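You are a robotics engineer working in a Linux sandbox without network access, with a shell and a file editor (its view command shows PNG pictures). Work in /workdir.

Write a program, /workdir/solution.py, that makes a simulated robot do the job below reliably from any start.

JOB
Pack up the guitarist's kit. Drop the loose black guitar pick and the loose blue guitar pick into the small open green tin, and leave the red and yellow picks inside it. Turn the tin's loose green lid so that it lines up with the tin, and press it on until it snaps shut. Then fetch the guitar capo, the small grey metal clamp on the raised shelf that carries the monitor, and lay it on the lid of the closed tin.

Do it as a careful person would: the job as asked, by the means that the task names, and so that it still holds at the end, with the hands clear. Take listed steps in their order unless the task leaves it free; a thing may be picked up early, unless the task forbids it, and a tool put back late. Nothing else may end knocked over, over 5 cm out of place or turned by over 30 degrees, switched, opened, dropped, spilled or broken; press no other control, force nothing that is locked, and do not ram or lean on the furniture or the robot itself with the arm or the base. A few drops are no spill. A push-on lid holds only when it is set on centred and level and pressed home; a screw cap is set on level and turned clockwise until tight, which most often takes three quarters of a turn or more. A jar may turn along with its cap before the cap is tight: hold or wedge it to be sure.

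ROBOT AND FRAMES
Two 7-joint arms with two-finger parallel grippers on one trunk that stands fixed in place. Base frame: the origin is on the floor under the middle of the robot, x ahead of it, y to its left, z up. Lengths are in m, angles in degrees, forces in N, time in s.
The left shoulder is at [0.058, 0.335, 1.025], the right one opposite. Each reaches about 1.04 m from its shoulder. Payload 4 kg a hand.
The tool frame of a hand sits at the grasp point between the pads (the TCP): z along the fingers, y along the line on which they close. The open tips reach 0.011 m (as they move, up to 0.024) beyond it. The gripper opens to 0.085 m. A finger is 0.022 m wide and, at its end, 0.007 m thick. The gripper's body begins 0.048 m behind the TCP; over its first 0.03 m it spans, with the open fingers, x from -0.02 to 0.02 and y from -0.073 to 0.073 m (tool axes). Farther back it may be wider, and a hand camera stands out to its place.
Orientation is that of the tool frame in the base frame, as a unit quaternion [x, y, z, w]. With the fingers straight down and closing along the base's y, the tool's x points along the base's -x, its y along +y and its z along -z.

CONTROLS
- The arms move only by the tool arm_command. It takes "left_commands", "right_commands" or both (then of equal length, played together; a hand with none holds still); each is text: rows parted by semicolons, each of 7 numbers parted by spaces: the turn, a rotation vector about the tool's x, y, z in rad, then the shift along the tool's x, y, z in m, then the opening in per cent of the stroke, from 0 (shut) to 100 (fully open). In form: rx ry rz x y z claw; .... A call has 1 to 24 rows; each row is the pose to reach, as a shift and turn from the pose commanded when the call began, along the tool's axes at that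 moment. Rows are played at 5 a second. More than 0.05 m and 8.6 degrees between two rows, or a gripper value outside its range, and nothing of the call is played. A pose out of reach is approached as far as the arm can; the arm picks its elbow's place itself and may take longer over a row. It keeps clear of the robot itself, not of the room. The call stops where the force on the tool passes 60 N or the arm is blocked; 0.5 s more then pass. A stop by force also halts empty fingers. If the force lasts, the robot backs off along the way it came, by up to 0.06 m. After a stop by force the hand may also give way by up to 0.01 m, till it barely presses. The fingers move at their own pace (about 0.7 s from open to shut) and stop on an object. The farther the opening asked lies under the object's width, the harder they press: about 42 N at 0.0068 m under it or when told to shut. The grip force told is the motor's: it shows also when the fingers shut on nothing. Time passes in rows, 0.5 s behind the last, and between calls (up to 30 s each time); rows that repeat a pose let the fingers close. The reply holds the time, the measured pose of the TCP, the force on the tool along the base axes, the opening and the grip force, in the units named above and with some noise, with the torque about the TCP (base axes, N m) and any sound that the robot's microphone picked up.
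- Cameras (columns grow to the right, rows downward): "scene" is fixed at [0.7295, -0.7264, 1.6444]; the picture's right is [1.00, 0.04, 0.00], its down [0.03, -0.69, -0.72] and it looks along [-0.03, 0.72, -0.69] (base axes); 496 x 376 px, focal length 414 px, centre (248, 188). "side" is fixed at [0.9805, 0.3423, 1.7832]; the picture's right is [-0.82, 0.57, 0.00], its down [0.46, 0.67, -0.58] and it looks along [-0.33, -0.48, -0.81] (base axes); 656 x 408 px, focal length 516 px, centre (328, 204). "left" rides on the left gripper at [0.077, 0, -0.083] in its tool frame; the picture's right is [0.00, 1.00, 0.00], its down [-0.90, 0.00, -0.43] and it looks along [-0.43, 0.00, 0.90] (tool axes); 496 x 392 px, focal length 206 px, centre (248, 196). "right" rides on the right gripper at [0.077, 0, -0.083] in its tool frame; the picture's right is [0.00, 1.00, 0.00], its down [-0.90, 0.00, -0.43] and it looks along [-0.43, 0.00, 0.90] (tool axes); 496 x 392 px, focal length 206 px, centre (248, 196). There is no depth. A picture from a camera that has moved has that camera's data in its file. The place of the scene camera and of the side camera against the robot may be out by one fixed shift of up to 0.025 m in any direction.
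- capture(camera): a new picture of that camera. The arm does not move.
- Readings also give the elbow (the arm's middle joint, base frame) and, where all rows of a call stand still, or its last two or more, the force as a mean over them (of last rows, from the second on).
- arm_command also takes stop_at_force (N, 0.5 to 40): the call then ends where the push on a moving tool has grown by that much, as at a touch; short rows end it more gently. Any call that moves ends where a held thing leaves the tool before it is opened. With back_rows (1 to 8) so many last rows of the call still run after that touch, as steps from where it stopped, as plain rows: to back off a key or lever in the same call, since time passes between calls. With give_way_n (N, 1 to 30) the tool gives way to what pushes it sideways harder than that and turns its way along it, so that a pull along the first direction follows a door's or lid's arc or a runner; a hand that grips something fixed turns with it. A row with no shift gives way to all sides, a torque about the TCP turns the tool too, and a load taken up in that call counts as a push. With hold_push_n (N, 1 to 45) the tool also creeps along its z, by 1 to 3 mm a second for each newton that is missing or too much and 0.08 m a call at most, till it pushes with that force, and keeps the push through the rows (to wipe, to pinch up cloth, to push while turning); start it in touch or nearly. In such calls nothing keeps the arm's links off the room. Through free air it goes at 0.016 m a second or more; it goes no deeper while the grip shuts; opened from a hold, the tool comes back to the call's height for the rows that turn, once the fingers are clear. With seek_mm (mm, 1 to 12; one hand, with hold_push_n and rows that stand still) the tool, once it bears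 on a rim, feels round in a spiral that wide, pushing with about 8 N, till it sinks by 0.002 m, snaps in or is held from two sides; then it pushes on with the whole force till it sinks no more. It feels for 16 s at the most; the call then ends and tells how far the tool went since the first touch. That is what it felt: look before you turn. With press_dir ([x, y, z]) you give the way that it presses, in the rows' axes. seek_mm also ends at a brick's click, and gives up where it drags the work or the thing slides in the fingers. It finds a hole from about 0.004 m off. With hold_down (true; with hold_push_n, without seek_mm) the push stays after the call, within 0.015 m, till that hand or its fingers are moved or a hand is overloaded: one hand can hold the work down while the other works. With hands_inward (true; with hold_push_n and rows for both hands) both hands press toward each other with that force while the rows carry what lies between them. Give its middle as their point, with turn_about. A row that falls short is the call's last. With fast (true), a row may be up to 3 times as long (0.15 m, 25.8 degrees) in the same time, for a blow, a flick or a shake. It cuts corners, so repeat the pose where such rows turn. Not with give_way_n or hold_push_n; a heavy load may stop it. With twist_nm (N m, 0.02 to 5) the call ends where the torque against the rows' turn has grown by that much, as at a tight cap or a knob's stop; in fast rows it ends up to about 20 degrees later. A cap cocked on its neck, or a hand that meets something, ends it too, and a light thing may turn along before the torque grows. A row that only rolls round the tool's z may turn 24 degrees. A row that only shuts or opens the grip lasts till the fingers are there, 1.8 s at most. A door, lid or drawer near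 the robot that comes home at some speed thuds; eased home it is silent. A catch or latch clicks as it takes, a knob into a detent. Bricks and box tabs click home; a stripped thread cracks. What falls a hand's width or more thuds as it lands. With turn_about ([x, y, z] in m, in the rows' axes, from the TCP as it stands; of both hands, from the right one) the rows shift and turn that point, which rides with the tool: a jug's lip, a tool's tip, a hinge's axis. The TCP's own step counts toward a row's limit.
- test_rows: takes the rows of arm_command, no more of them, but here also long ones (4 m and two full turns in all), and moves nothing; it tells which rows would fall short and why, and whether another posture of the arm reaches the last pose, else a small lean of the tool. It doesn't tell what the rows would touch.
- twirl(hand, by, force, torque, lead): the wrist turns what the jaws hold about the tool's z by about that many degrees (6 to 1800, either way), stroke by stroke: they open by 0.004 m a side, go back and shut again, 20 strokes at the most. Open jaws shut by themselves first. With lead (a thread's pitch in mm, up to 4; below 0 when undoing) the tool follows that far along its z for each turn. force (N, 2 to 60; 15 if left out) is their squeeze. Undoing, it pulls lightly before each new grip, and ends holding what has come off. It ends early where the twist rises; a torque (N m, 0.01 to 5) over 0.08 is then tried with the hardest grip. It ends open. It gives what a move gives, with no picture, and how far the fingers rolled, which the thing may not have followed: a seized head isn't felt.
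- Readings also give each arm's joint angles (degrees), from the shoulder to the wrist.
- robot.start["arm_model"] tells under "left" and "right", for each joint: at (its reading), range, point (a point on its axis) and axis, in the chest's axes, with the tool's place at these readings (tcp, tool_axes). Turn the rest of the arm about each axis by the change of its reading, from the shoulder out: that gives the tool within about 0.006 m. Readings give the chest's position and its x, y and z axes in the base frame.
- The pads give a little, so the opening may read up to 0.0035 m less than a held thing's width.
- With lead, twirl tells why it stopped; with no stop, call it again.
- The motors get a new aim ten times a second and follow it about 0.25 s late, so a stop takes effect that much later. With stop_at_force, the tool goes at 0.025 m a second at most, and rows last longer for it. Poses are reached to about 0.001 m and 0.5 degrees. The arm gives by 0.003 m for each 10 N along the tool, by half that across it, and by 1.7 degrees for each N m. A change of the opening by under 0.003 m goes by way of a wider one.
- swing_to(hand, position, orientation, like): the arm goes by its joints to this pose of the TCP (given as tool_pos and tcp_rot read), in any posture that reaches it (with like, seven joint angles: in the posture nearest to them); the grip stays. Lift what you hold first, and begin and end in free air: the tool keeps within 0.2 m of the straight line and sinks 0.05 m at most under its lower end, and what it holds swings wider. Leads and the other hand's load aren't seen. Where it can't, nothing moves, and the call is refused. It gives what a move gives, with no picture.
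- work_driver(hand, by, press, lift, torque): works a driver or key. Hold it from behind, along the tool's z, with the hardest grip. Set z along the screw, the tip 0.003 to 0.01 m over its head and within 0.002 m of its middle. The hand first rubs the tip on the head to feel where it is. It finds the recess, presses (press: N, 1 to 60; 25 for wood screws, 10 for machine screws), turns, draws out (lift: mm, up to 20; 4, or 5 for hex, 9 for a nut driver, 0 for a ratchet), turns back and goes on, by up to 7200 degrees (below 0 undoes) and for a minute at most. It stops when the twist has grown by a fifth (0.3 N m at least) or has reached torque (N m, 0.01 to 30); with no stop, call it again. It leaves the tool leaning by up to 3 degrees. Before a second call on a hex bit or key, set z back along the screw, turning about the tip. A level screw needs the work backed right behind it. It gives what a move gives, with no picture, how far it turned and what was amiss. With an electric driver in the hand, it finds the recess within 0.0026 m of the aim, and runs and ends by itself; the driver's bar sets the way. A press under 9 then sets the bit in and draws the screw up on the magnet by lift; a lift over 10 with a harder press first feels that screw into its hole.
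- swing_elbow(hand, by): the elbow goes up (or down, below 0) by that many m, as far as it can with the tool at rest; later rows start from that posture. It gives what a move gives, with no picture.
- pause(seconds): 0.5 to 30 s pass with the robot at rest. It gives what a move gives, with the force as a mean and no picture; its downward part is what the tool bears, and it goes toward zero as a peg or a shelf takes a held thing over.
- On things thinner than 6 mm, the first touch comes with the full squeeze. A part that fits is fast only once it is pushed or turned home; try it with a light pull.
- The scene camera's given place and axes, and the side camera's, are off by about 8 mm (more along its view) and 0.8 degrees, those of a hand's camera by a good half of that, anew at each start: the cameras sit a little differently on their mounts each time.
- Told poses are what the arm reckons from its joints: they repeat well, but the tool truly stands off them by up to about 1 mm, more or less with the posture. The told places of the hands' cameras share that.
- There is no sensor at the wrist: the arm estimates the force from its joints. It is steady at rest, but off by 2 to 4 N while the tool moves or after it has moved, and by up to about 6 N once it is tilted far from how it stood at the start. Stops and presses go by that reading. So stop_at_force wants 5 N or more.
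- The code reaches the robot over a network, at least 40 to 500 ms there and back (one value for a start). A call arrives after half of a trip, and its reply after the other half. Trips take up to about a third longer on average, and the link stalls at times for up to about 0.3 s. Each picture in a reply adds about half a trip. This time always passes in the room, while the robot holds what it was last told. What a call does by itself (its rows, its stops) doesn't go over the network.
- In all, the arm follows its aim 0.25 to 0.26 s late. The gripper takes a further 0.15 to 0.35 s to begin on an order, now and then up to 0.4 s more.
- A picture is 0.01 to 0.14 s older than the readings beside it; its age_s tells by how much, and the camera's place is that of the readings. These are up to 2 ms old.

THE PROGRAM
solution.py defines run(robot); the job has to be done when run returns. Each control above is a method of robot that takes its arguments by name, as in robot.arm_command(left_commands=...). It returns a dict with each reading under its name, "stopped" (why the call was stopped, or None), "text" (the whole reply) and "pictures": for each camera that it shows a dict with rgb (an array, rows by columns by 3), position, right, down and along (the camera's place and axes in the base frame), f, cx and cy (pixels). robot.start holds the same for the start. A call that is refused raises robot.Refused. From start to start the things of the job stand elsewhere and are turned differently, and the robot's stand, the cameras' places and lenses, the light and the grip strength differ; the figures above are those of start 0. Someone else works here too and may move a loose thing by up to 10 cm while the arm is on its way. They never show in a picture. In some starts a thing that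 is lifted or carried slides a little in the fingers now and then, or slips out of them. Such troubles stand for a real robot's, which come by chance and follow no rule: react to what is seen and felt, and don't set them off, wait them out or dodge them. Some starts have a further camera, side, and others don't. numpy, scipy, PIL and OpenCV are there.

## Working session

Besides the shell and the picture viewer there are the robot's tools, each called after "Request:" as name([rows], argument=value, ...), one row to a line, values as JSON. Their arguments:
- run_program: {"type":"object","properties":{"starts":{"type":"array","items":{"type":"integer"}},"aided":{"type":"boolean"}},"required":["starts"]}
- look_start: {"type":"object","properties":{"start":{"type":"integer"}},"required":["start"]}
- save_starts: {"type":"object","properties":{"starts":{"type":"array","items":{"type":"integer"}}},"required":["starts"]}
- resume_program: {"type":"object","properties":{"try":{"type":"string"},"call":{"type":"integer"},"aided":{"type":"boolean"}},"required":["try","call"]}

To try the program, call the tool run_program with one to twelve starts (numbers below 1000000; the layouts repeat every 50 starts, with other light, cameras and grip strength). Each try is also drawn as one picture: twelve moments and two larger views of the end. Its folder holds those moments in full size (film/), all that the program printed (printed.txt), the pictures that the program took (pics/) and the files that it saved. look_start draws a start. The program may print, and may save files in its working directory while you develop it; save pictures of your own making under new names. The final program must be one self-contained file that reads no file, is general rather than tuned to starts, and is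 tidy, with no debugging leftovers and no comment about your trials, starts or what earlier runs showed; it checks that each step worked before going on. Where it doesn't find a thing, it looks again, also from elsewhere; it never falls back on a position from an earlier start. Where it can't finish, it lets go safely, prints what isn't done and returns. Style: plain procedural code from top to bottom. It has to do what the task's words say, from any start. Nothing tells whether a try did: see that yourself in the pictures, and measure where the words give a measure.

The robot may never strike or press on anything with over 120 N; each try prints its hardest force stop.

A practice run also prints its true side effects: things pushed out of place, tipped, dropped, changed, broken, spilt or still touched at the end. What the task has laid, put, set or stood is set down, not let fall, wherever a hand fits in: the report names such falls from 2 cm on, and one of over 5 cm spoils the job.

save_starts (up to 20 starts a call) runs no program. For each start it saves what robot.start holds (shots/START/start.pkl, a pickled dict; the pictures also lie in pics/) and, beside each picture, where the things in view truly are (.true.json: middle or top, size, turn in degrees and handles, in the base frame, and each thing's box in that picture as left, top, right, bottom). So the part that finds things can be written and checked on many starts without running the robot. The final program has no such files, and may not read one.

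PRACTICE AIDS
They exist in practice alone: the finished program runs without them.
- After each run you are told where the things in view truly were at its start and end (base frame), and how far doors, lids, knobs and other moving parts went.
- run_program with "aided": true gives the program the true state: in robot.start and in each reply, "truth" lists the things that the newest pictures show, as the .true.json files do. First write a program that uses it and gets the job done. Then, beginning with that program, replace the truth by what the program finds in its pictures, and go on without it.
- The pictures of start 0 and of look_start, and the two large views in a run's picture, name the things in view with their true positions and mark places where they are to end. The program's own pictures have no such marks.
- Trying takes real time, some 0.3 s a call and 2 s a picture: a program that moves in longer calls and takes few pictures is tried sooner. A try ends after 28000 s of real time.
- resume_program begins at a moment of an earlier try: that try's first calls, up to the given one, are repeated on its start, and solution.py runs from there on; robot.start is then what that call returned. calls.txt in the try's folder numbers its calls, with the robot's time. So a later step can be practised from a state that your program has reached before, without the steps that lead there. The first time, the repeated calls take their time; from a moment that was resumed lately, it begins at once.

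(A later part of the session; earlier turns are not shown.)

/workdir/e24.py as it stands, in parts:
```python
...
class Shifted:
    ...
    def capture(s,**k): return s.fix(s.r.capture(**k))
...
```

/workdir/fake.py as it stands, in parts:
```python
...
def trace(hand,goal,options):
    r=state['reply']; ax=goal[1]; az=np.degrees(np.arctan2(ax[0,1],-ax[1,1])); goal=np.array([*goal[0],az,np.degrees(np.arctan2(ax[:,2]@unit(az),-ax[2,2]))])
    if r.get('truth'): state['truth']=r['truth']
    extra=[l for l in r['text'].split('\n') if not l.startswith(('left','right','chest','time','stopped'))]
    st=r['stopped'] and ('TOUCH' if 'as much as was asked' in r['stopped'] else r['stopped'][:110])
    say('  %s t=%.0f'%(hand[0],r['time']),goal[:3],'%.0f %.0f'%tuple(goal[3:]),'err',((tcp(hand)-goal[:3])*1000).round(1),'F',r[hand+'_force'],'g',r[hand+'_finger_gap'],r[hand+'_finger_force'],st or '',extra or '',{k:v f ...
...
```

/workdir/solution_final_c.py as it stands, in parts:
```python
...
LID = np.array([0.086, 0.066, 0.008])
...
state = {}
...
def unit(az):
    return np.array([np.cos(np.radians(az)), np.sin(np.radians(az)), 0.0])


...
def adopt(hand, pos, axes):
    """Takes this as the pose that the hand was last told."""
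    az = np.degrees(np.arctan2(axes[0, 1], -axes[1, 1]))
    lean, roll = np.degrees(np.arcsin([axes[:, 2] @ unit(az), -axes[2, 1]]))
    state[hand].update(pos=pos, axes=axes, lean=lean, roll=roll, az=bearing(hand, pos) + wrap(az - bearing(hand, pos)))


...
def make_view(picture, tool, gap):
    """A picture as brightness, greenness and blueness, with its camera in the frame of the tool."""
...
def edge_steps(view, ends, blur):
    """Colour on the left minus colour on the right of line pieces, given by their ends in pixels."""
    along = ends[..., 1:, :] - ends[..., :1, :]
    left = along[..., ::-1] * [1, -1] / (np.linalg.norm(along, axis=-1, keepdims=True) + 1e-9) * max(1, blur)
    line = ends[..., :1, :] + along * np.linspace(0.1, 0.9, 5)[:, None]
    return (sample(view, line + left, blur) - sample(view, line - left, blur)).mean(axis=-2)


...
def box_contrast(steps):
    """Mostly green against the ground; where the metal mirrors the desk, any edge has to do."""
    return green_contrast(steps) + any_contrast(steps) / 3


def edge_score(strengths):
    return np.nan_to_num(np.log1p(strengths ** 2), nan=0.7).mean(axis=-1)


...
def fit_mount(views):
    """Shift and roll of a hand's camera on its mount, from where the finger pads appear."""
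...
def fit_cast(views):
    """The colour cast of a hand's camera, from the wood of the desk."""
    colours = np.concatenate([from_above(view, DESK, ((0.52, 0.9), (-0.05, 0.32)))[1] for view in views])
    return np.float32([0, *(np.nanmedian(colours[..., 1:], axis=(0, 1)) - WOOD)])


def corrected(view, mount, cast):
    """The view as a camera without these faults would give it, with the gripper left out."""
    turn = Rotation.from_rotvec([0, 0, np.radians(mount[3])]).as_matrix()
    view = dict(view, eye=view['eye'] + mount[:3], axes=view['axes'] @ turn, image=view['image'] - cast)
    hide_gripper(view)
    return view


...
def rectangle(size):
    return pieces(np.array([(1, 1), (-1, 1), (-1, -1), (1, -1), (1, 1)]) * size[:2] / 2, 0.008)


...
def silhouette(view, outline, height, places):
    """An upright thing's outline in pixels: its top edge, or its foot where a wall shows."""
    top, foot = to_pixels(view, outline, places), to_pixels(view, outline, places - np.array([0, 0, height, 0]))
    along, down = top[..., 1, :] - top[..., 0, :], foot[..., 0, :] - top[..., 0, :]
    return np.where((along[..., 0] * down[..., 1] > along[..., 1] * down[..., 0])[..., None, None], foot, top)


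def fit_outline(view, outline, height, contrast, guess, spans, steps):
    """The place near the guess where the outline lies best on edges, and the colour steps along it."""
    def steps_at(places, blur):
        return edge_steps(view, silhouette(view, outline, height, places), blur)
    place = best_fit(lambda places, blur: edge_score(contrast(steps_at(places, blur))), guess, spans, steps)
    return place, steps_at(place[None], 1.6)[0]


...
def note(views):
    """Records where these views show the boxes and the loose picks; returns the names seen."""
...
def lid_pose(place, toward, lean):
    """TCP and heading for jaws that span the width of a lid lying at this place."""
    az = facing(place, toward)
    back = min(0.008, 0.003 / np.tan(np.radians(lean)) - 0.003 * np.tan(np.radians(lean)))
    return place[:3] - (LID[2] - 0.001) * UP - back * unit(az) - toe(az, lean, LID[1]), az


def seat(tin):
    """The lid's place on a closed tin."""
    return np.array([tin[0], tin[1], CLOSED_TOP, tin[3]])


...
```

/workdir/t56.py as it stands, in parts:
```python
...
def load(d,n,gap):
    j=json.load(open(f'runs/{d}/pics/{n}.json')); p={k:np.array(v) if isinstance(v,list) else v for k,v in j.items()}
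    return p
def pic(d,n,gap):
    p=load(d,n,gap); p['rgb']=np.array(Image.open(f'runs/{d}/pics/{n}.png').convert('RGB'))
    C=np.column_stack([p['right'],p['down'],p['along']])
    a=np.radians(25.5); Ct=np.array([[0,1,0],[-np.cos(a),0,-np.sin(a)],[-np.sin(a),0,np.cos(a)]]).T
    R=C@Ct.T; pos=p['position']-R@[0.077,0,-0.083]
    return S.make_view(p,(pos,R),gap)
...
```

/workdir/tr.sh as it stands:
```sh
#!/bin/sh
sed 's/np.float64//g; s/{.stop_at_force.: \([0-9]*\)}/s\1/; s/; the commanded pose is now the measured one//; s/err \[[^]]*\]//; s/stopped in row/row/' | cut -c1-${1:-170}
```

```bash
cd /workdir && cat > t61.py <<'E'
import t56, numpy as np, sys, cv2, glob, os
from t56 import S, pic
def calib(d):
    ns=[os.path.basename(f)[:-4] for f in sorted(glob.glob(f'runs/{d}/pics/*.png')) if not os.path.basename(f).startswith('000')][:6]
    cal={}
    for h in ('left','right'):
        own=[pic(d,n,0.085) for n in ns if n.endswith(h)]
        mount=S.fit_mount(own); cast=S.fit_cast([S.corrected(v,mount,0) for v in own]); cal[h]=mount,cast; print(h,mount,cast)
    return cal
if __name__=='__main__':
  for d,L in (('092_start737',(('066_left','t'),('071_left','l'),('080_left','h'),('100_right','o'),('115_right','t'),('120_right','l'),('128_right','h'),('149_right','o'),('164_right','t'),('168_right','l'),('176_right','h'),('189_right','o'),('204_right','t'),('208_right','l'),('215_right','h'),('228_right','o'))),
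            ('092_start740',(('073_right','t'),('078_right','l'),('087_right','h'),('109_right','o'),('125_right','t'),('129_right','l'),('137_right','h'),('145_right','o')))):
    cal=calib(d); S.state.update(places={},keyboard=[],loose=[],cover='lid',lid_handled=False)
    for n,k in L:
        v=S.corrected(pic(d,n,0.065 if k=='h' else 0.085),*cal[n[4:]]); pos,R=v['tool']; h=n[4:]
        S.state[h]={}; S.adopt(h,pos,R); az,lean=S.state[h]['az'],S.state[h]['lean']
        if k in 'tl':
            S.note([v]); print(n,k,S.state['places']['tin' if k=='t' else 'lid'],'az %.1f lean %.1f'%(az,lean))
        elif k=='h':
            guess=[*(pos-S.lid_pose(np.array([0,0,0,az]),az,lean)[0]),az]
            place,steps=S.fit_outline(v,S.rectangle(S.LID),S.LID[2],S.box_contrast,guess,(0.014,0.014,0.008,4),(0.002,0.002,0.002,2))
            dd=place-guess; print(n,'held: ahead %.1f left %.1f up %.1f turn %.1f'%(dd[:3]@S.unit(az)*1e3,dd[:3]@S.unit(az+90)*1e3,dd[2]*1e3,dd[3]))
        else:
            g=S.seat(S.state['places']['tin'])
            place,steps=S.fit_outline(v,S.rectangle(S.LID),S.LID[2],S.box_contrast,g,(0.02,0.02,0.008,6),(0.002,0.002,0.002,2)); print(n,'on',place)
E
python3 t61.py; sed -n 58,85p runs/092_start737/calls.txt | tr '\n' ' '; echo; cat res.sh; cat exp.sh; tail -30 e29.py
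```

```text
left [ 0.0042 -0.0021 -0.0033  0.    ] [ 0.      0.0164 -0.0064]
right [-0.0034 -0.0023  0.006   0.55  ] [0.     0.0611 0.0143]
066_left t [ 0.6722  0.1044  0.84   76.7188] az -103.5 lean 12.0
071_left l [0.6302 0.1986 0.828  0.    ] az -0.2 lean 12.0
080_left held: ahead 0.6 left -0.8 up -3.2 turn -0.6
100_right on [ 0.6746  0.0997  0.8454 78.125 ]
115_right t [ 0.6724  0.0965  0.84   78.2812] az 78.2 lean 17.1
120_right l [ 0.6297 -0.0185  0.828  78.2812] az 78.2 lean 17.1
128_right held: ahead -0.4 left -0.1 up -1.4 turn 0.2
149_right on [ 0.6799  0.0997  0.8429 77.3438]
164_right t [ 0.6783  0.1023  0.84   77.5   ] az 77.2 lean 22.3
168_right l [ 0.7203 -0.0187  0.828  77.5   ] az 77.2 lean 22.3
176_right held: ahead -1.1 left -0.1 up -0.9 turn 0.2
189_right on [ 0.6925  0.1036  0.8471 77.125 ]
204_right t [ 0.6925  0.1082  0.84   77.1875] az 77.3 lean 27.1
208_right l [ 0.7169 -0.0163  0.828  77.9688] az 77.8 lean 27.2
215_right held: ahead -0.6 left -0.1 up -1.4 turn 0.5
228_right on [ 0.6971  0.1108  0.8413 76.9062]
left [ 0.0002 -0.0009 -0.0003  0.    ] [0.     0.0397 0.0042]
right [0.0006 0.0024 0.0009 0.2   ] [0.     0.0015 0.0162]
073_right t [ 0.7576  0.0953  0.84   81.875 ] az 81.2 lean 47.2
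078_right l [0.6308 0.1504 0.828  0.    ] az 0.2 lean 46.9
087_right held: ahead 2.3 left -0.0 up -1.3 turn 0.1
109_right on [ 0.769   0.1001  0.8471 82.0312]
125_right t [ 0.773   0.1043  0.84   81.25  ] az 81.2 lean 52.0
129_right l [ 0.6617  0.0163  0.828  81.7188] az 81.8 lean 52.1
137_right held: ahead 0.8 left 0.2 up -1.1 turn -0.3
145_right on [ 0.7781  0.1075  0.8427 80.625 ]
58 113.2 s arm_command 59 114.3 s arm_command 60 116.1 s arm_command 61 118.0 s arm_command 62 121.8 s arm_command 63 122.0 s capture 64 124.3 s arm_command 65 128.0 s arm_command 66 129.4 s arm_command 67 130.7 s arm_command 68 131.5 s arm_command 69 133.6 s arm_command 70 134.8 s arm_command 71 136.9 s arm_command 72 139.2 s arm_command 73 141.4 s arm_command 74 142.9 s arm_command 75 145.8 s arm_command 76 145.9 s capture 77 152.1 s arm_command 78 156.5 s arm_command 79 156.6 s capture 80 160.7 s arm_command 81 162.5 s arm_command 82 164.2 s arm_command 83 165.4 s arm_command 84 167.7 s arm_command 85 171.1 s arm_command 
for r in "$@"; do echo $r; sh log.sh $r 400 | sed "s/'centre': //g; s/'yaw': //g; s/'tilt': //g" | sort; done
#!/bin/sh
cd /workdir; cat motion.py fake.py seeing.py job.py $1 > solution.py; python3 -m py_compile solution.py

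def pack(todo):
    survey(); state['loose']=['blue']; state['places'].pop('blue',None)
    known('tin')
    travel('left',*over_tin('left',DESK+0.055),0.07)
    print('landing',landing('left','blue',False))
    print('tin',state['places']['tin'])
```

```bash
cd /workdir && python3 - <<'E'
import cv2,numpy as np
T=[]
for d,n in (('092_start737','096_left'),('092_start737','100_right'),('092_start737','149_right'),('092_start737','189_right'),('092_start740','109_right'),('092_start737','228_right')):
    im=cv2.imread(f'runs/{d}/pics/{n}.png'); im=(255*(im/255.)**0.6).astype(np.uint8)
    c=(195,65) if n.startswith('096') else (250,225) if d.endswith('737') else (245,290)
    im=cv2.copyMakeBorder(im,100,100,100,100,0)[c[1]+15:c[1]+185,c[0]+20:c[0]+180]; im=cv2.resize(im,None,fx=3,fy=3,interpolation=cv2.INTER_CUBIC)
    cv2.putText(im,d[-3:]+' '+n,(3,20),0,0.7,(0,255,255),2); T.append(im)
cv2.imwrite('v/a.png',np.vstack([np.hstack(T[:3]),np.hstack(T[3:])]))
E
```

```text
(no output)
```

View /workdir/v/a.png

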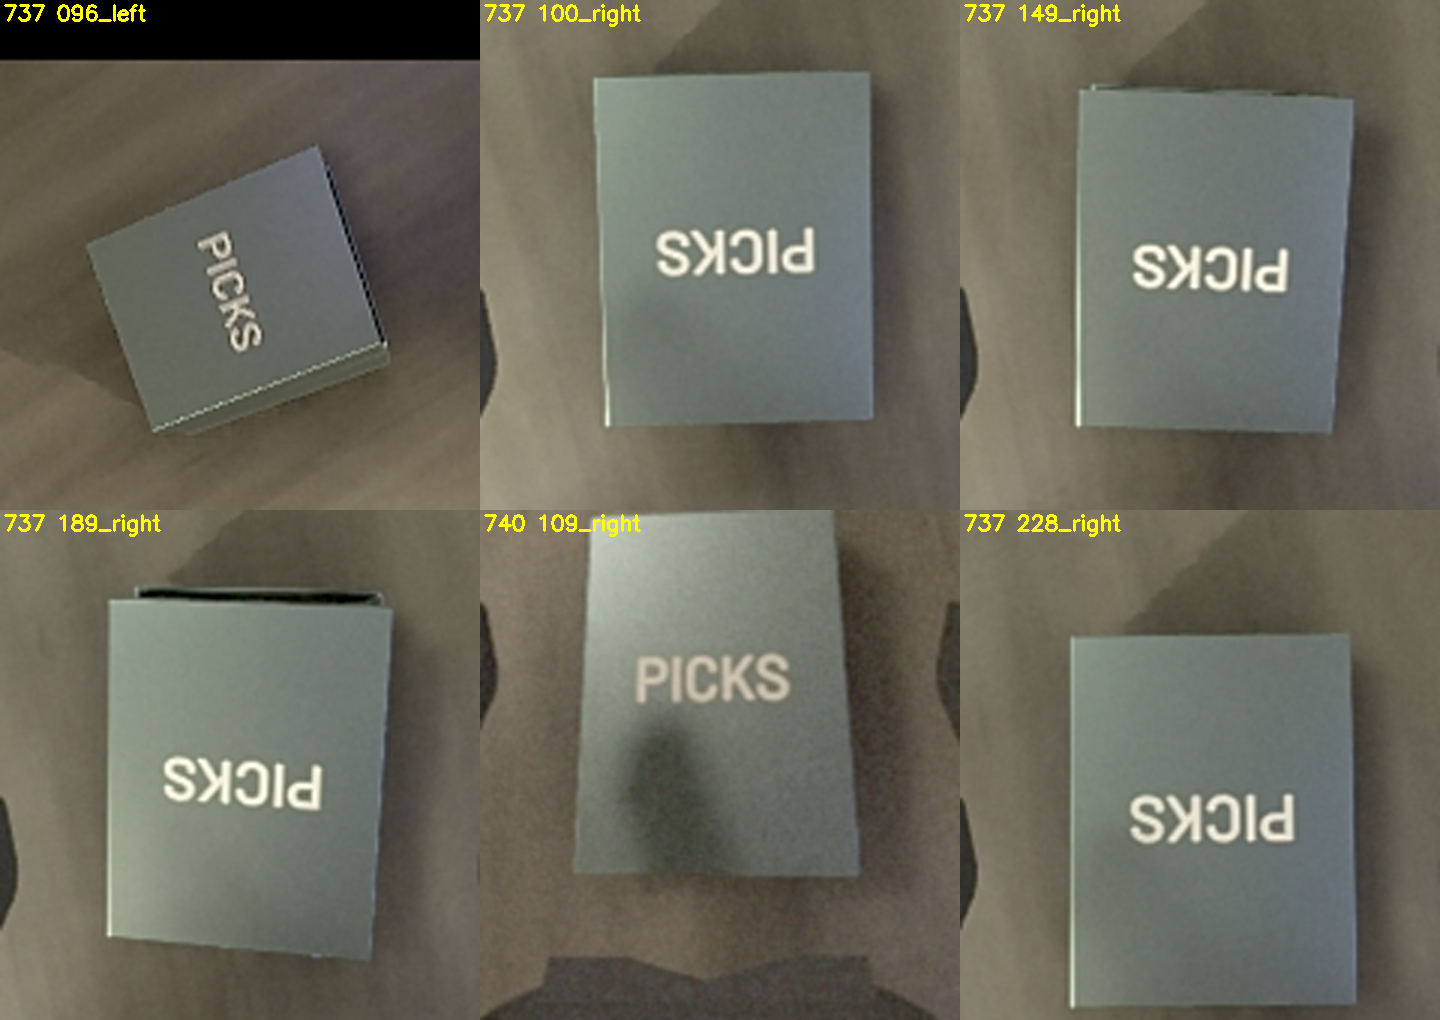

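```bash
cd /workdir && for d in 092_start737 092_start740; do paste -d' ' <(grep capture runs/$d/calls.txt | cut -d' ' -f1) <(ls runs/$d/pics | grep png | grep -v '^000') | tr '\n' ';'; echo; done; sed -n 105,122p runs/092_start737/calls.txt | tr '\n' ' '; echo;  sed -n 146,158p runs/092_start737/calls.txt | tr '\n' ' '; echo; sed -n 70,88p runs/092_start740/calls.txt | tr '\n' ' '
cat > solution.py <<'E'
import numpy as np
def run(robot):
    s=robot.start
    print(s['text'][:200].replace('\n',' | '), s['stopped'])
    for h in ('left','right'): print(h,s[h+'_tool_pos'],s[h+'_force'],s[h+'_finger_gap'],s[h+'_finger_force'])
    for cam in ('right',):
        r=robot.capture(camera=cam)
        for t in r['truth']:
            if 'tin' in str(t): print(t)
E
```

```text
5 007_left.png;7 009_left.png;9 011_left.png;12 015_right.png;14 018_right.png;16 020_right.png;20 026_left.png;27 034_left.png;33 042_left.png;36 046_left.png;43 055_left.png;49 062_left.png;52 066_left.png;56 071_left.png;63 080_left.png;76 096_left.png;79 100_right.png;89 112_right.png;92 115_right.png;96 120_right.png;103 128_right.png;118 145_left.png;121 149_right.png;131 160_right.png;134 164_right.png;138 168_right.png;145 176_right.png;154 186_left.png;157 189_right.png;167 200_right.png;170 204_right.png;174 208_right.png;181 215_right.png;193 228_right.png;196 232_right.png;198 234_right.png;207 244_right.png;212 249_right.png;
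5 007_left.png;7 009_left.png;9 012_left.png;12 016_right.png;14 018_right.png;16 020_right.png;19 024_right.png;26 033_right.png;32 040_right.png;37 047_left.png;39 050_left.png;46 059_left.png;52 066_left.png;57 073_right.png;61 078_right.png;68 087_right.png;83 105_left.png;86 109_right.png;96 121_right.png;99 125_right.png;103 129_right.png;110 137_right.png;117 145_right.png;120 148_right.png;122 150_right.png;131 161_right.png;136 166_right.png;
105 207.3 s arm_command 106 208.3 s arm_command 107 210.4 s arm_command 108 211.4 s arm_command 109 213.5 s arm_command 110 214.4 s arm_command 111 216.6 s arm_command 112 218.9 s arm_command 113 221.1 s arm_command 114 222.6 s arm_command 115 223.5 s arm_command 116 228.4 s arm_command 117 232.1 s arm_command 118 232.2 s capture 119 238.0 s arm_command 120 242.3 s arm_command 121 242.5 s capture 122 246.3 s arm_command 
146 288.4 s arm_command 147 291.4 s arm_command 148 292.9 s arm_command 149 294.1 s arm_command 150 295.1 s arm_command 151 295.9 s arm_command 152 300.8 s arm_command 153 303.7 s arm_command 154 303.8 s capture 155 309.3 s arm_command 156 314.4 s arm_command 157 314.6 s capture 158 318.2 s arm_command 
70 146.3 s arm_command 71 147.9 s arm_command 72 149.2 s arm_command 73 150.2 s arm_command 74 152.6 s arm_command 75 154.0 s arm_command 76 156.1 s arm_command 77 158.5 s arm_command 78 161.4 s arm_command 79 162.9 s arm_command 80 167.5 s arm_command 81 171.6 s swing_to 82 175.8 s arm_command 83 176.0 s capture 84 182.4 s arm_command 85 187.9 s arm_command 86 188.2 s capture 87 192.5 s arm_command 88 195.3 s arm_command 
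```

Request:
resume_program(try="092_start737", call=146, aided=true)

```text
start 737: the program ran to its end; ended at 289 s after 1 calls; force stops 0; side effects: pick tin/cap is still touched; picture: runs/094_start737/film.png
truly, at the start (base frame, m): guitar pick middle [0.617, -0.018, 0.821], turned -63.0 degrees; pick tin middle [0.673, 0.106, 0.83], turned -13.0 degrees; guitar pick middle [0.649, -0.048, 0.821], turned 160.0 degrees; guitar capo middle [0.988, -0.308, 0.987], turned -93.0 degrees; tin lid middle [0.63, 0.2, 0.824], turned -90.0 degrees; guitar pick middle [0.679, 0.124, 0.825], turned 77.0 degrees; guitar pick middle [0.671, 0.089, 0.825], turned 77.0 degrees
truly, at the end (base frame, m): guitar pick middle [0.679, 0.1, 0.826], turned -21.0 degrees; pick tin middle [0.68, 0.102, 0.83], turned -12.0 degrees; guitar pick middle [0.68, 0.101, 0.827], turned 159.0 degrees; guitar capo middle [0.988, -0.308, 0.987], turned -93.0 degrees; tin lid middle [0.675, 0.098, 0.855], turned 168.0 degrees; guitar pick middle [0.679, 0.084, 0.825], turned 78.0 degrees; guitar pick middle [0.687, 0.12, 0.825], turned 78.0 degrees; ctrl key middle [0.71, -0.128, 0.827], slid to -0.0 (shut 0.0, open 0.002); shift key middle [0.728, -0.135, 0.827], slid to -0.0 (shut 0.0, open 0.002); caps key middle [0.747, -0.131, 0.827], slid to -0.0 (shut 0.0, open 0.002); round cover cap middle [0.913, 0.062, 0.821], turned -90.0 degrees; tab key middle [0.765, -0.128, 0.827], slid to -0.0 (shut 0.0, open 0.002); grave key middle [0.783, -0.124, 0.827], slid to -0.0 (shut 0.0, open 0.002); fn key middle [0.71, -0.154, 0.827], slid to -0.0 (shut 0.0, open 0.002); escape key middle [0.801, -0.128, 0.827], slid to -0.0 (shut 0.0, open 0.002); attack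 knob middle [0.939, 0.101, 0.876], turned to 175.0 degrees (shut 0.0, open 270.0)
truly, parts that move: forward arrow key slides from 0 (shut) to 2 (open) mm: -0 at the start, -0 to -0 on the way, -0 at the end; keypad zero key slides from 0 (shut) to 2 (open) mm: -0 at the start, -0 to -0 on the way, -0 at the end; down arrow key slides from 0 (shut) to 2 (open) mm: -0 at the start, -0 to -0 on the way, -0 at the end; back arrow key slides from 0 (shut) to 2 (open) mm: -0 at the start, -0 to -0 on the way, -0 at the end; keypad dot key slides from 0 (shut) to 2 (open) mm: -0 at the start, -0 to -0 on the way, -0 at the end; second ctrl key slides from 0 (shut) to 2 (open) mm: -0 at the start, -0 to -0 on the way, -0 at the end; pop filter turns from 0 (shut) to -60 (open) degrees: -0 at the start, -0 to -0 on the way, -0 at the end; second fn key slides from 0 (shut) to 2 (open) mm: -0 at the start, -0 to -0 on the way, -0 at the end
time: 288.4 | left_tool_pos: [0.4004, 0.4609, 1.1015] | left_tcp_rot: [0.991, -0.002, 0.131, 0.0] | left_force: [0.9, 0.3, 1.6] | left_wrist_torque: [0.04, 0.33, 0.0] | left_finger_gap: 0.0853 | left_finger_force None
left [0.4004, 0.4609, 1.1015] [0.9, 0.3, 1.6] 0.0853 0.0
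right [0.6738, 0.0978, 0.8717] [-0.3, -1.0, 1.3] 0.066 30.7
{'name': 'pick tin', 'centre': [0.68, 0.102, 0.83], 'size': [0.062, 0.082, 0.02], 'yaw': -12.0, 'tilt': 0, 'foot_top_z': [0.82, 0.84]}
{'name': 'tin lid', 'centre': [0.675, 0.098, 0.855], 'size': [0.066, 0.086, 0.008], 'yaw': 168.0, 'tilt': 0, 'foot_top_z': [0.851, 0.859]}
```

Request:
resume_program(try="092_start737", call=147, aided=true)

```text
start 737: the program ran to its end; ended at 292 s after 1 calls; force stops 0; side effects: pick tin/cap is still touched; picture: runs/095_start737/film.png
truly, at the start (base frame, m): guitar pick middle [0.617, -0.018, 0.821], turned -63.0 degrees; pick tin middle [0.673, 0.106, 0.83], turned -13.0 degrees; guitar pick middle [0.649, -0.048, 0.821], turned 160.0 degrees; guitar capo middle [0.988, -0.308, 0.987], turned -93.0 degrees; tin lid middle [0.63, 0.2, 0.824], turned -90.0 degrees; guitar pick middle [0.679, 0.124, 0.825], turned 77.0 degrees; guitar pick middle [0.671, 0.089, 0.825], turned 77.0 degrees
truly, at the end (base frame, m): guitar pick middle [0.685, 0.103, 0.826], turned -22.0 degrees; pick tin middle [0.687, 0.105, 0.83], turned -13.0 degrees; guitar pick middle [0.686, 0.104, 0.827], turned 159.0 degrees; guitar capo middle [0.988, -0.308, 0.987], turned -93.0 degrees; tin lid middle [0.687, 0.105, 0.84], turned 167.0 degrees; guitar pick middle [0.685, 0.088, 0.825], turned 77.0 degrees; guitar pick middle [0.693, 0.123, 0.825], turned 77.0 degrees; round cover cap middle [0.913, 0.062, 0.821], turned -90.0 degrees; ctrl key middle [0.71, -0.128, 0.827], slid to -0.0 (shut 0.0, open 0.002); caps key middle [0.747, -0.131, 0.827], slid to -0.0 (shut 0.0, open 0.002); shift key middle [0.728, -0.135, 0.827], slid to -0.0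 (shut 0.0, open 0.002); tab key middle [0.765, -0.128, 0.827], slid to -0.0 (shut 0.0, open 0.002); grave key middle [0.783, -0.124, 0.827], slid to -0.0 (shut 0.0, open 0.002); attack knob middle [0.939, 0.101, 0.876], turned to 175.0 degrees (shut 0.0, open 270.0); ratio knob middle [0.939, 0.13, 0.847], turned to 170.0 degrees (shut 0.0, open 270.0); release knob middle [0.939, 0.072, 0.847], turned to 110.0 degrees (shut 0.0, open 270.0)
truly, parts that move: ctrl key slides from 0 (shut) to 2 (open) mm: -0 at the start, -0 to -0 on the way, -0 at the end; shift key slides from 0 (shut) to 2 (open) mm: -0 at the start, -0 to -0 on the way, -0 at the end; caps key slides from 0 (shut) to 2 (open) mm: -0 at the start, -0 to -0 on the way, -0 at the end; tab key slides from 0 (shut) to 2 (open) mm: -0 at the start, -0 to -0 on the way, -0 at the end; grave key slides from 0 (shut) to 2 (open) mm: -0 at the start, -0 to -0 on the way, -0 at the end; fn key slides from 0 (shut) to 2 (open) mm: -0 at the start, -0 to -0 on the way, -0 at the end; escape key slides from 0 (shut) to 2 (open) mm: -0 at the start, -0 to -0 on the way, -0 at the end; attack knob turns from 0 (shut) to 270 (open) degrees: 175 at the start, 175 to 175 on the way, 175 at the end
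time: 292.1 | left_tool_pos: [0.4005, 0.4608, 1.1015] | left_tcp_rot: [0.991, -0.002, 0.131, 0.0] | left_force: [0.5, -0.5, 1.4] | left_wrist_torque: [0.07, 0.23, 0.08] | left_finger_gap: 0.0853 | left_finger_for None
left [0.4005, 0.4608, 1.1015] [0.5, -0.5, 1.4] 0.0853 0.0
right [0.6858, 0.1043, 0.8573] [0.0, -1.3, 1.9] 0.066 30.7
{'name': 'pick tin', 'centre': [0.687, 0.105, 0.83], 'size': [0.062, 0.082, 0.02], 'yaw': -13.0, 'tilt': 0, 'foot_top_z': [0.82, 0.84]}
{'name': 'tin lid', 'centre': [0.687, 0.105, 0.84], 'size': [0.066, 0.086, 0.008], 'yaw': 167.0, 'tilt': 0, 'foot_top_z': [0.837, 0.844]}
```

Request:
resume_program(try="092_start737", call=151, aided=true)

```text
start 737: the program ran to its end; ended at 297 s after 1 calls; force stops 0; side effects: none; picture: runs/096_start737/film.png
truly, at the start (base frame, m): guitar pick middle [0.617, -0.018, 0.821], turned -63.0 degrees; pick tin middle [0.673, 0.106, 0.83], turned -13.0 degrees; guitar pick middle [0.649, -0.048, 0.821], turned 160.0 degrees; guitar capo middle [0.988, -0.308, 0.987], turned -93.0 degrees; tin lid middle [0.63, 0.2, 0.824], turned -90.0 degrees; guitar pick middle [0.679, 0.124, 0.825], turned 77.0 degrees; guitar pick middle [0.671, 0.089, 0.825], turned 77.0 degrees
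truly, at the end (base frame, m): guitar pick middle [0.685, 0.104, 0.826], turned -22.0 degrees; pick tin middle [0.686, 0.105, 0.83], turned -13.0 degrees; guitar pick middle [0.686, 0.104, 0.827], turned 159.0 degrees; guitar capo middle [0.988, -0.308, 0.987], turned -93.0 degrees; tin lid middle [0.686, 0.105, 0.839], turned 167.0 degrees; guitar pick middle [0.693, 0.123, 0.825], turned 77.0 degrees; guitar pick middle [0.684, 0.088, 0.825], turned 77.0 degrees; round cover cap middle [0.913, 0.062, 0.821], turned -90.0 degrees; ctrl key middle [0.71, -0.128, 0.827], slid to -0.0 (shut 0.0, open 0.002); attack knob middle [0.939, 0.101, 0.876], turned to 175.0 degrees (shut 0.0, open 270.0); caps key middle [0.747, -0.131, 0.827], slid to -0.0 (shut 0.0, open 0.002); shift key middle [0.728, -0.135, 0.827], slid to -0.0 (shut 0.0, open 0.002); ratio knob middle [0.939, 0.13, 0.847], turned to 170.0 degrees (shut 0.0, open 270.0); tab key middle [0.765, -0.128, 0.827], slid to -0.0 (shut 0.0, open 0.002); release knob middle [0.939, 0.072, 0.847], turned to 110.0 degrees (shut 0.0, open 270.0); threshold knob middle [0.939, 0.159, 0.876], turned to 150.0 degrees (shut 0.0, open 270.0)
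truly, parts that move: ctrl key slides from 0 (shut) to 2 (open) mm: -0 at the start, -0 to -0 on the way, -0 at the end; shift key slides from 0 (shut) to 2 (open) mm: -0 at the start, -0 to -0 on the way, -0 at the end; caps key slides from 0 (shut) to 2 (open) mm: -0 at the start, -0 to -0 on the way, -0 at the end; tab key slides from 0 (shut) to 2 (open) mm: -0 at the start, -0 to -0 on the way, -0 at the end; grave key slides from 0 (shut) to 2 (open) mm: -0 at the start, -0 to -0 on the way, -0 at the end; fn key slides from 0 (shut) to 2 (open) mm: -0 at the start, -0 to -0 on the way, -0 at the end; escape key slides from 0 (shut) to 2 (open) mm: -0 at the start, -0 to -0 on the way, -0 at the end; attack knob turns from 0 (shut) to 270 (open) degrees: 175 at the start, 175 to 175 on the way, 175 at the end
time: 296.5 | left_tool_pos: [0.4005, 0.4608, 1.1015] | left_tcp_rot: [0.991, -0.002, 0.13, 0.0] | left_force: [0.1, -0.6, 0.8] | left_wrist_torque: [0.11, 0.12, 0.06] | left_finger_gap: 0.0853 | left_finger_forc None
left [0.4005, 0.4608, 1.1015] [0.1, -0.6, 0.8] 0.0853 0.0
right [0.6889, 0.1066, 0.8882] [0.7, -0.2, -0.2] 0.0724 0.1
{'name': 'pick tin', 'centre': [0.686, 0.105, 0.83], 'size': [0.062, 0.082, 0.02], 'yaw': -13.0, 'tilt': 0, 'foot_top_z': [0.82, 0.84]}
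{'name': 'tin lid', 'centre': [0.686, 0.105, 0.839], 'size': [0.066, 0.086, 0.008], 'yaw': 167.0, 'tilt': 0, 'foot_top_z': [0.836, 0.843]}
```

```bash
cd /workdir && sed -n 100,108p runs/092_start737/calls.txt | tr '\n' ' '; echo; sed -n 180,192p runs/092_start737/calls.txt | tr '\n' ' '; echo; sed -n 63,68p runs/092_start737/calls.txt | tr '\n' ' '; echo;  sed -n 68,72p runs/092_start740/calls.txt | tr '\n' ' '; echo; sed -n 110,117p runs/092_start740/calls.txt | tr '\n' ' '; echo; grep -n -A12 'bring_lid' runs/093_start737/trace.txt | ./tr.sh 190 | tail -22
```

```text
100 198.2 s arm_command 101 199.8 s arm_command 102 201.2 s arm_command 103 201.3 s capture 104 203.6 s arm_command 105 207.3 s arm_command 106 208.3 s arm_command 107 210.4 s arm_command 108 211.4 s arm_command 
180 353.3 s arm_command 181 353.5 s capture 182 355.7 s arm_command 183 359.4 s arm_command 184 361.1 s arm_command 185 362.3 s arm_command 186 363.3 s arm_command 187 365.4 s arm_command 188 366.4 s arm_command 189 368.5 s arm_command 190 370.8 s arm_command 191 372.2 s arm_command 192 373.8 s arm_command 
63 122.0 s capture 64 124.3 s arm_command 65 128.0 s arm_command 66 129.4 s arm_command 67 130.7 s arm_command 68 131.5 s arm_command 
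68 140.1 s capture 69 142.4 s arm_command 70 146.3 s arm_command 71 147.9 s arm_command 72 149.2 s arm_command 
110 232.6 s capture 111 235.0 s arm_command 112 238.8 s arm_command 113 240.1 s arm_command 114 241.8 s arm_command 115 242.9 s arm_command 116 244.5 s arm_command 117 244.8 s capture 
94:LOOK 15 left bring_lid
95-  l t=128 [0.6695 0.1105 0.8713] -103 12  F [1.7, -1.1, 0.3] g 0.066 31.2    J [6, 56, -21, 52, 6, 72, 83]
96-  l t=132 [0.6766 0.0991 0.8571] -104 12  F [-0.6, -0.5, -0.7] g 0.066 30.7   s9 J [7, 59, -21, 50, 6, 72, 83]
97-  l t=133 [0.6766 0.0991 0.8533] -104 12  F [-0.9, -0.7, 2.4] g 0.066 31.0   s5 J [7, 59, -21, 50, 6, 72, 83]
98-  l t=134 [0.6766 0.0991 0.8533] -104 12  F [-0.1, -1.5, 0.5] g 0.0785 0.1  ['heard: snap']  J [7, 59, -21, 50, 6, 72, 83]
99-  l t=135 [0.6766 0.0991 0.8833] -104 12  F [-0.9, -1.8, -0.3] g 0.0779 0.1    J [7, 57, -21, 48, 6, 75, 83]
100-SNAP True
101-  l t=136 [0.6745 0.0996 0.8839] -103 12  F [-0.9, -1.4, -0.2] g 0.0853 0.1    J [7, 57, -21, 49, 6, 75, 83]
102-LOOK 16 left inspect
103-   saw closed tin [ 0.6758  0.0978  0.842  77.0312] 
104-SEARCH capo [ 0.9   -0.3    0.991]
105-  l t=138 [0.6745 0.0996 0.9   ] -103 12  F [-0.4, -1.3, 0.0] g 0.0853 0.1    J [7, 56, -21, 47, 6, 77, 83]
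106-  l t=142 [0.4  0.46 1.1 ] 0 15  F [0.7, -2.2, 1.2] g 0.0853 0.0    J [-25, -3, 2, 102, -7, 68, 29]
```

Request:
resume_program(try="092_start737", call=105, aided=true)

```text
start 737: the program ran to its end; ended at 208 s after 1 calls; force stops 0; side effects: pick tin/cap is still touched; picture: runs/097_start737/film.png
truly, at the start (base frame, m): guitar pick middle [0.617, -0.018, 0.821], turned -63.0 degrees; pick tin middle [0.673, 0.106, 0.83], turned -13.0 degrees; guitar pick middle [0.649, -0.048, 0.821], turned 160.0 degrees; guitar capo middle [0.988, -0.308, 0.987], turned -93.0 degrees; tin lid middle [0.63, 0.2, 0.824], turned -90.0 degrees; guitar pick middle [0.679, 0.124, 0.825], turned 77.0 degrees; guitar pick middle [0.671, 0.089, 0.825], turned 77.0 degrees
truly, at the end (base frame, m): guitar pick middle [0.681, 0.102, 0.826], turned -22.0 degrees; pick tin middle [0.682, 0.103, 0.83], turned -13.0 degrees; guitar pick middle [0.682, 0.103, 0.827], turned 159.0 degrees; guitar capo middle [0.988, -0.308, 0.987], turned -93.0 degrees; tin lid middle [0.681, 0.099, 0.84], turned 168.0 degrees; guitar pick middle [0.68, 0.086, 0.825], turned 77.0 degrees; guitar pick middle [0.688, 0.122, 0.825], turned 77.0 degrees; ctrl key middle [0.71, -0.128, 0.827], slid to -0.0 (shut 0.0, open 0.002); round cover cap middle [0.913, 0.062, 0.821], turned -90.0 degrees; caps key middle [0.747, -0.131, 0.827], slid to -0.0 (shut 0.0, open 0.002); shift key middle [0.728, -0.135, 0.827], slid to -0.0 (shut 0.0, open 0.002); tab key middle [0.765, -0.128, 0.827], slid to -0.0 (shut 0.0, open 0.002); grave key middle [0.783, -0.124, 0.827], slid to -0.0 (shut 0.0, open 0.002); fn key middle [0.71, -0.154, 0.827], slid to -0.0 (shut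 0.0, open 0.002); escape key middle [0.801, -0.128, 0.827], slid to -0.0 (shut 0.0, open 0.002); attack knob middle [0.939, 0.101, 0.876], turned to 175.0 degrees (shut 0.0, open 270.0)
truly, parts that move: forward arrow key slides from 0 (shut) to 2 (open) mm: -0 at the start, -0 to -0 on the way, -0 at the end; keypad zero key slides from 0 (shut) to 2 (open) mm: -0 at the start, -0 to -0 on the way, -0 at the end; down arrow key slides from 0 (shut) to 2 (open) mm: -0 at the start, -0 to -0 on the way, -0 at the end; back arrow key slides from 0 (shut) to 2 (open) mm: -0 at the start, -0 to -0 on the way, -0 at the end; keypad dot key slides from 0 (shut) to 2 (open) mm: -0 at the start, -0 to -0 on the way, -0 at the end; second ctrl key slides from 0 (shut) to 2 (open) mm: -0 at the start, -0 to -0 on the way, -0 at the end; pop filter turns from 0 (shut) to -60 (open) degrees: -0 at the start, -0 to -0 on the way, -0 at the end; second fn key slides from 0 (shut) to 2 (open) mm: -0 at the start, -0 to -0 on the way, -0 at the end
time: 207.3 | left_tool_pos: [0.4014, 0.4598, 1.1009] | left_tcp_rot: [0.991, 0.0, 0.13, 0.0] | left_force: [0.9, -1.5, 0.7] | left_wrist_torque: [0.41, 0.27, 0.13] | left_finger_gap: 0.0853 | left_finger_force:  None
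left [0.4014, 0.4598, 1.1009] [0.9, -1.5, 0.7] 0.0853 0.0
right [0.6799, 0.0974, 0.86] [-0.5, -2.5, 4.3] 0.066 30.5
{'name': 'pick tin', 'centre': [0.682, 0.103, 0.83], 'size': [0.062, 0.082, 0.02], 'yaw': -13.0, 'tilt': 0, 'foot_top_z': [0.82, 0.84]}
{'name': 'tin lid', 'centre': [0.681, 0.099, 0.84], 'size': [0.066, 0.086, 0.008], 'yaw': 168.0, 'tilt': 4, 'foot_top_z': [0.833, 0.847]}
```

Request:
resume_program(try="092_start737", call=104, aided=true)

```text
start 737: the program ran to its end; ended at 204 s after 1 calls; force stops 0; side effects: pick tin/cap is still touched; picture: runs/098_start737/film.png
truly, at the start (base frame, m): guitar pick middle [0.617, -0.018, 0.821], turned -63.0 degrees; pick tin middle [0.673, 0.106, 0.83], turned -13.0 degrees; guitar pick middle [0.649, -0.048, 0.821], turned 160.0 degrees; guitar capo middle [0.988, -0.308, 0.987], turned -93.0 degrees; tin lid middle [0.63, 0.2, 0.824], turned -90.0 degrees; guitar pick middle [0.679, 0.124, 0.825], turned 77.0 degrees; guitar pick middle [0.671, 0.089, 0.825], turned 77.0 degrees
truly, at the end (base frame, m): guitar pick middle [0.673, 0.095, 0.826], turned -20.0 degrees; pick tin middle [0.674, 0.096, 0.83], turned -11.0 degrees; guitar pick middle [0.674, 0.095, 0.827], turned 161.0 degrees; guitar capo middle [0.988, -0.308, 0.987], turned -93.0 degrees; tin lid middle [0.67, 0.092, 0.852], turned 168.0 degrees; guitar pick middle [0.673, 0.079, 0.825], turned 79.0 degrees; guitar pick middle [0.68, 0.114, 0.825], turned 79.0 degrees; ctrl key middle [0.71, -0.128, 0.827], slid to -0.0 (shut 0.0, open 0.002); shift key middle [0.728, -0.135, 0.827], slid to -0.0 (shut 0.0, open 0.002); caps key middle [0.747, -0.131, 0.827], slid to -0.0 (shut 0.0, open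 0.002); tab key middle [0.765, -0.128, 0.827], slid to -0.0 (shut 0.0, open 0.002); grave key middle [0.783, -0.124, 0.827], slid to -0.0 (shut 0.0, open 0.002); round cover cap middle [0.913, 0.062, 0.821], turned -90.0 degrees; fn key middle [0.71, -0.154, 0.827], slid to -0.0 (shut 0.0, open 0.002); escape key middle [0.801, -0.128, 0.827], slid to -0.0 (shut 0.0, open 0.002); letter a key middle [0.747, -0.156, 0.827], slid to -0.0 (shut 0.0, open 0.002)
truly, parts that move: forward arrow key slides from 0 (shut) to 2 (open) mm: -0 at the start, -0 to -0 on the way, -0 at the end; keypad zero key slides from 0 (shut) to 2 (open) mm: -0 at the start, -0 to -0 on the way, -0 at the end; down arrow key slides from 0 (shut) to 2 (open) mm: -0 at the start, -0 to -0 on the way, -0 at the end; back arrow key slides from 0 (shut) to 2 (open) mm: -0 at the start, -0 to -0 on the way, -0 at the end; keypad dot key slides from 0 (shut) to 2 (open) mm: -0 at the start, -0 to -0 on the way, -0 at the end; second ctrl key slides from 0 (shut) to 2 (open) mm: -0 at the start, -0 to -0 on the way, -0 at the end; pop filter turns from 0 (shut) to -60 (open) degrees: -0 at the start, -0 to -0 on the way, -0 at the end; second fn key slides from 0 (shut) to 2 (open) mm: -0 at the start, -0 to -0 on the way, -0 at the end
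time: 203.6 | left_tool_pos: [0.4014, 0.4599, 1.1009] | left_tcp_rot: [0.991, 0.0, 0.13, 0.0] | left_force: [1.3, -1.5, 0.3] | left_wrist_torque: [0.4, 0.32, 0.13] | left_finger_gap: 0.0853 | left_finger_force: 0 None
left [0.4014, 0.4599, 1.1009] [1.3, -1.5, 0.3] 0.0853 0.0
right [0.6684, 0.0906, 0.8715] [-0.8, 0.1, 1.9] 0.066 30.5
{'name': 'pick tin', 'centre': [0.674, 0.096, 0.83], 'size': [0.062, 0.082, 0.02], 'yaw': -11.0, 'tilt': 0, 'foot_top_z': [0.82, 0.84]}
{'name': 'tin lid', 'centre': [0.67, 0.092, 0.852], 'size': [0.066, 0.086, 0.008], 'yaw': 168.0, 'tilt': 3, 'foot_top_z': [0.846, 0.857]}
```

```bash
cd /workdir && cp solution_final_c.py solution.py && cat > t62.py <<'E'
import t56,t61,pickle,glob,sys,os,numpy as np
from t56 import S,pic
from multiprocessing import Pool
def droop(v):
    pos,R=v['tool']; S.state['left']={}; S.adopt('left',pos,R); az,lean=S.state['left']['az'],S.state['left']['lean']
    guess=[*(pos-S.lid_pose(np.array([0,0,0,az]),az,lean)[0]),az]
    o=S.rectangle(S.LID); res=[]
    p0,_=S.fit_outline(v,o,S.LID[2],S.box_contrast,guess,(0.014,0.014,0.008,4),(0.002,0.002,0.002,2))
    for a in range(-10,11,1):
        ol=np.dstack([o,o@(np.radians(a),0)])
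        p,st=S.fit_outline(v,ol,S.LID[2],S.box_contrast,p0,(0.002,0.002,0.006,1),(0.001,0.001,0.001,1))
        sc=S.edge_score(S.box_contrast(S.edge_steps(v,S.silhouette(v,ol,S.LID[2],p[None]),0.8)))[0]
        res.append((sc,a,p))
    sc,a,p=max(res,key=lambda r:r[0]); f=lambda p:'ahead %5.1f up %5.1f'%((p-guess)[:3]@S.unit(az)*1e3,(p-guess)[2]*1e3)
    return 'lean %2.0f flat: %s | pitch %3d %s gain %.3f'%(lean,f(p0),a,f(p),sc-res[10][0])
def one(d):
    out=[]
    try: L=pickle.load(open(d+'/log.pkl','rb'))
    except Exception: return out
    snaps=[l.split()[1] for l in open(d+'/trace.txt') if l.startswith('SNAP')]
    for i,e in enumerate(L):
        if e['tag']=='bring_lid':
            out.append(f"{d[5:]} {i} "+droop(S.corrected(S.make_view(e['pic'],e['pose'],e['gap']),e['mount'],e['cast']))+' '+''.join(s[0] for s in snaps))
    return out
if __name__=='__main__':
    with Pool(4) as P:
        for o in P.map(one,sorted(glob.glob('runs/089*')+glob.glob('runs/091*')+glob.glob('runs/080*'))):
            for l in o: print(l)
    for d,ns in (('092_start737',('080_left','128_right','176_right','215_right')),('092_start740',('087_right','137_right'))):
        cal=t61.calib(d)
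        for n in ns: print(d,n,droop(S.corrected(pic(d,n,0.066),*cal[n[4:]])))
E
OMP_NUM_THREADS=1 python3 t62.py
```

```text
089_start601 19 lean 12 flat: ahead  -0.8 up  -0.7 | pitch   1 ahead  -0.8 up  -0.4 gain 0.004 FT
089_start601 25 lean 12 flat: ahead  -1.1 up  -2.1 | pitch   2 ahead  -0.9 up  -1.1 gain 0.091 FT
089_start602 15 lean 42 flat: ahead   2.1 up  -1.0 | pitch   0 ahead   2.1 up  -1.0 gain 0.000 T
089_start603 17 lean 22 flat: ahead  -1.5 up  -2.2 | pitch   0 ahead  -1.5 up  -2.2 gain 0.000 T
089_start605 15 lean 27 flat: ahead  -1.4 up  -1.1 | pitch   0 ahead  -1.4 up  -1.1 gain 0.000 T
089_start607 17 lean 12 flat: ahead   0.1 up  -4.9 | pitch   0 ahead   0.1 up  -4.9 gain 0.000 T
089_start609 15 lean 12 flat: ahead  -0.2 up  -2.5 | pitch   1 ahead  -0.1 up  -1.8 gain 0.028 T
089_start610 15 lean 12 flat: ahead  -1.3 up  -0.8 | pitch   1 ahead  -1.1 up  -0.1 gain 0.009 T
089_start612 15 lean 22 flat: ahead   1.3 up  -0.9 | pitch  -1 ahead   1.4 up  -1.5 gain 0.021 T
089_start614 17 lean 12 flat: ahead  -2.2 up  -1.4 | pitch   1 ahead  -2.0 up  -0.9 gain 0.032 T
089_start615 14 lean 12 flat: ahead  -1.7 up  -2.2 | pitch   1 ahead  -1.6 up  -1.4 gain 0.008 T
089_start616 15 lean 12 flat: ahead  -0.2 up  -1.1 | pitch   0 ahead  -0.2 up  -1.1 gain 0.000 T
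089_start616 19 lean 12 flat: ahead  -1.9 up  -1.6 | pitch  -1 ahead  -2.0 up  -1.9 gain 0.023 T
089_start618 18 lean 12 flat: ahead  -0.4 up  -2.2 | pitch   1 ahead  -0.3 up  -1.4 gain 0.050 T
091_start619 14 lean 12 flat: ahead  -1.5 up  -4.6 | pitch   1 ahead  -1.4 up  -4.1 gain 0.015 T
091_start620 14 lean 17 flat: ahead   2.0 up  -0.7 | pitch  -1 ahead   1.9 up  -1.2 gain 0.021 T
091_start622 16 lean 27 flat: ahead   0.3 up  -0.7 | pitch   2 ahead   0.0 up   0.3 gain 0.023 T
091_start623 19 lean 17 flat: ahead  -0.3 up  -0.5 | pitch   0 ahead  -0.3 up  -0.5 gain 0.000 FT
091_start623 27 lean 17 flat: ahead  -1.5 up  -1.2 | pitch   0 ahead  -1.5 up  -1.2 gain 0.000 FT
091_start624 16 lean 17 flat: ahead  -1.2 up   0.2 | pitch   1 ahead  -1.2 up   0.6 gain 0.038 T
091_start626 14 lean 12 flat: ahead  -2.0 up  -0.7 | pitch   1 ahead  -2.0 up  -0.2 gain 0.032 T
091_start627 21 lean 12 flat: ahead   0.7 up  -4.9 | pitch   0 ahead   0.7 up  -5.0 gain 0.000 T
091_start628 16 lean 12 flat: ahead  -1.8 up  -1.6 | pitch   1 ahead  -1.6 up  -0.7 gain 0.061 T
091_start629 15 lean 12 flat: ahead  -0.4 up  -1.6 | pitch   1 ahead  -0.4 up  -1.1 gain 0.027 T
091_start631 16 lean 12 flat: ahead   0.6 up  -1.3 | pitch   0 ahead   0.6 up  -1.2 gain 0.000 T
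091_start632 14 lean 22 flat: ahead   0.1 up  -3.6 | pitch   0 ahead   0.1 up  -3.7 gain 0.000 T
091_start634 18 lean 37 flat: ahead   1.3 up  -0.2 | pitch   2 ahead   0.9 up   0.1 gain 0.036 T
left [ 0.0042 -0.0021 -0.0033  0.    ] [ 0.      0.0164 -0.0064]
right [-0.0034 -0.0023  0.006   0.55  ] [0.     0.0611 0.0143]
092_start737 080_left lean 12 flat: ahead   0.7 up  -3.2 | pitch  -6 ahead  -0.2 up  -8.2 gain 0.338
092_start737 128_right lean 17 flat: ahead  -0.4 up  -1.4 | pitch   0 ahead  -0.5 up  -1.4 gain 0.000
092_start737 176_right lean 22 flat: ahead  -1.1 up  -0.9 | pitch   0 ahead  -1.1 up  -0.9 gain 0.000
092_start737 215_right lean 27 flat: ahead  -0.6 up  -1.4 | pitch   1 ahead  -0.9 up  -1.1 gain 0.018
left [ 0.0002 -0.0009 -0.0003  0.    ] [0.     0.0397 0.0042]
right [0.0006 0.0024 0.0009 0.2   ] [0.     0.0015 0.0162]
092_start740 087_right lean 47 flat: ahead   2.2 up  -1.2 | pitch   1 ahead   2.1 up  -1.7 gain 0.006
092_start740 137_right lean 52 flat: ahead   0.8 up  -1.1 | pitch   1 ahead   0.6 up  -1.5 gain 0.016
```

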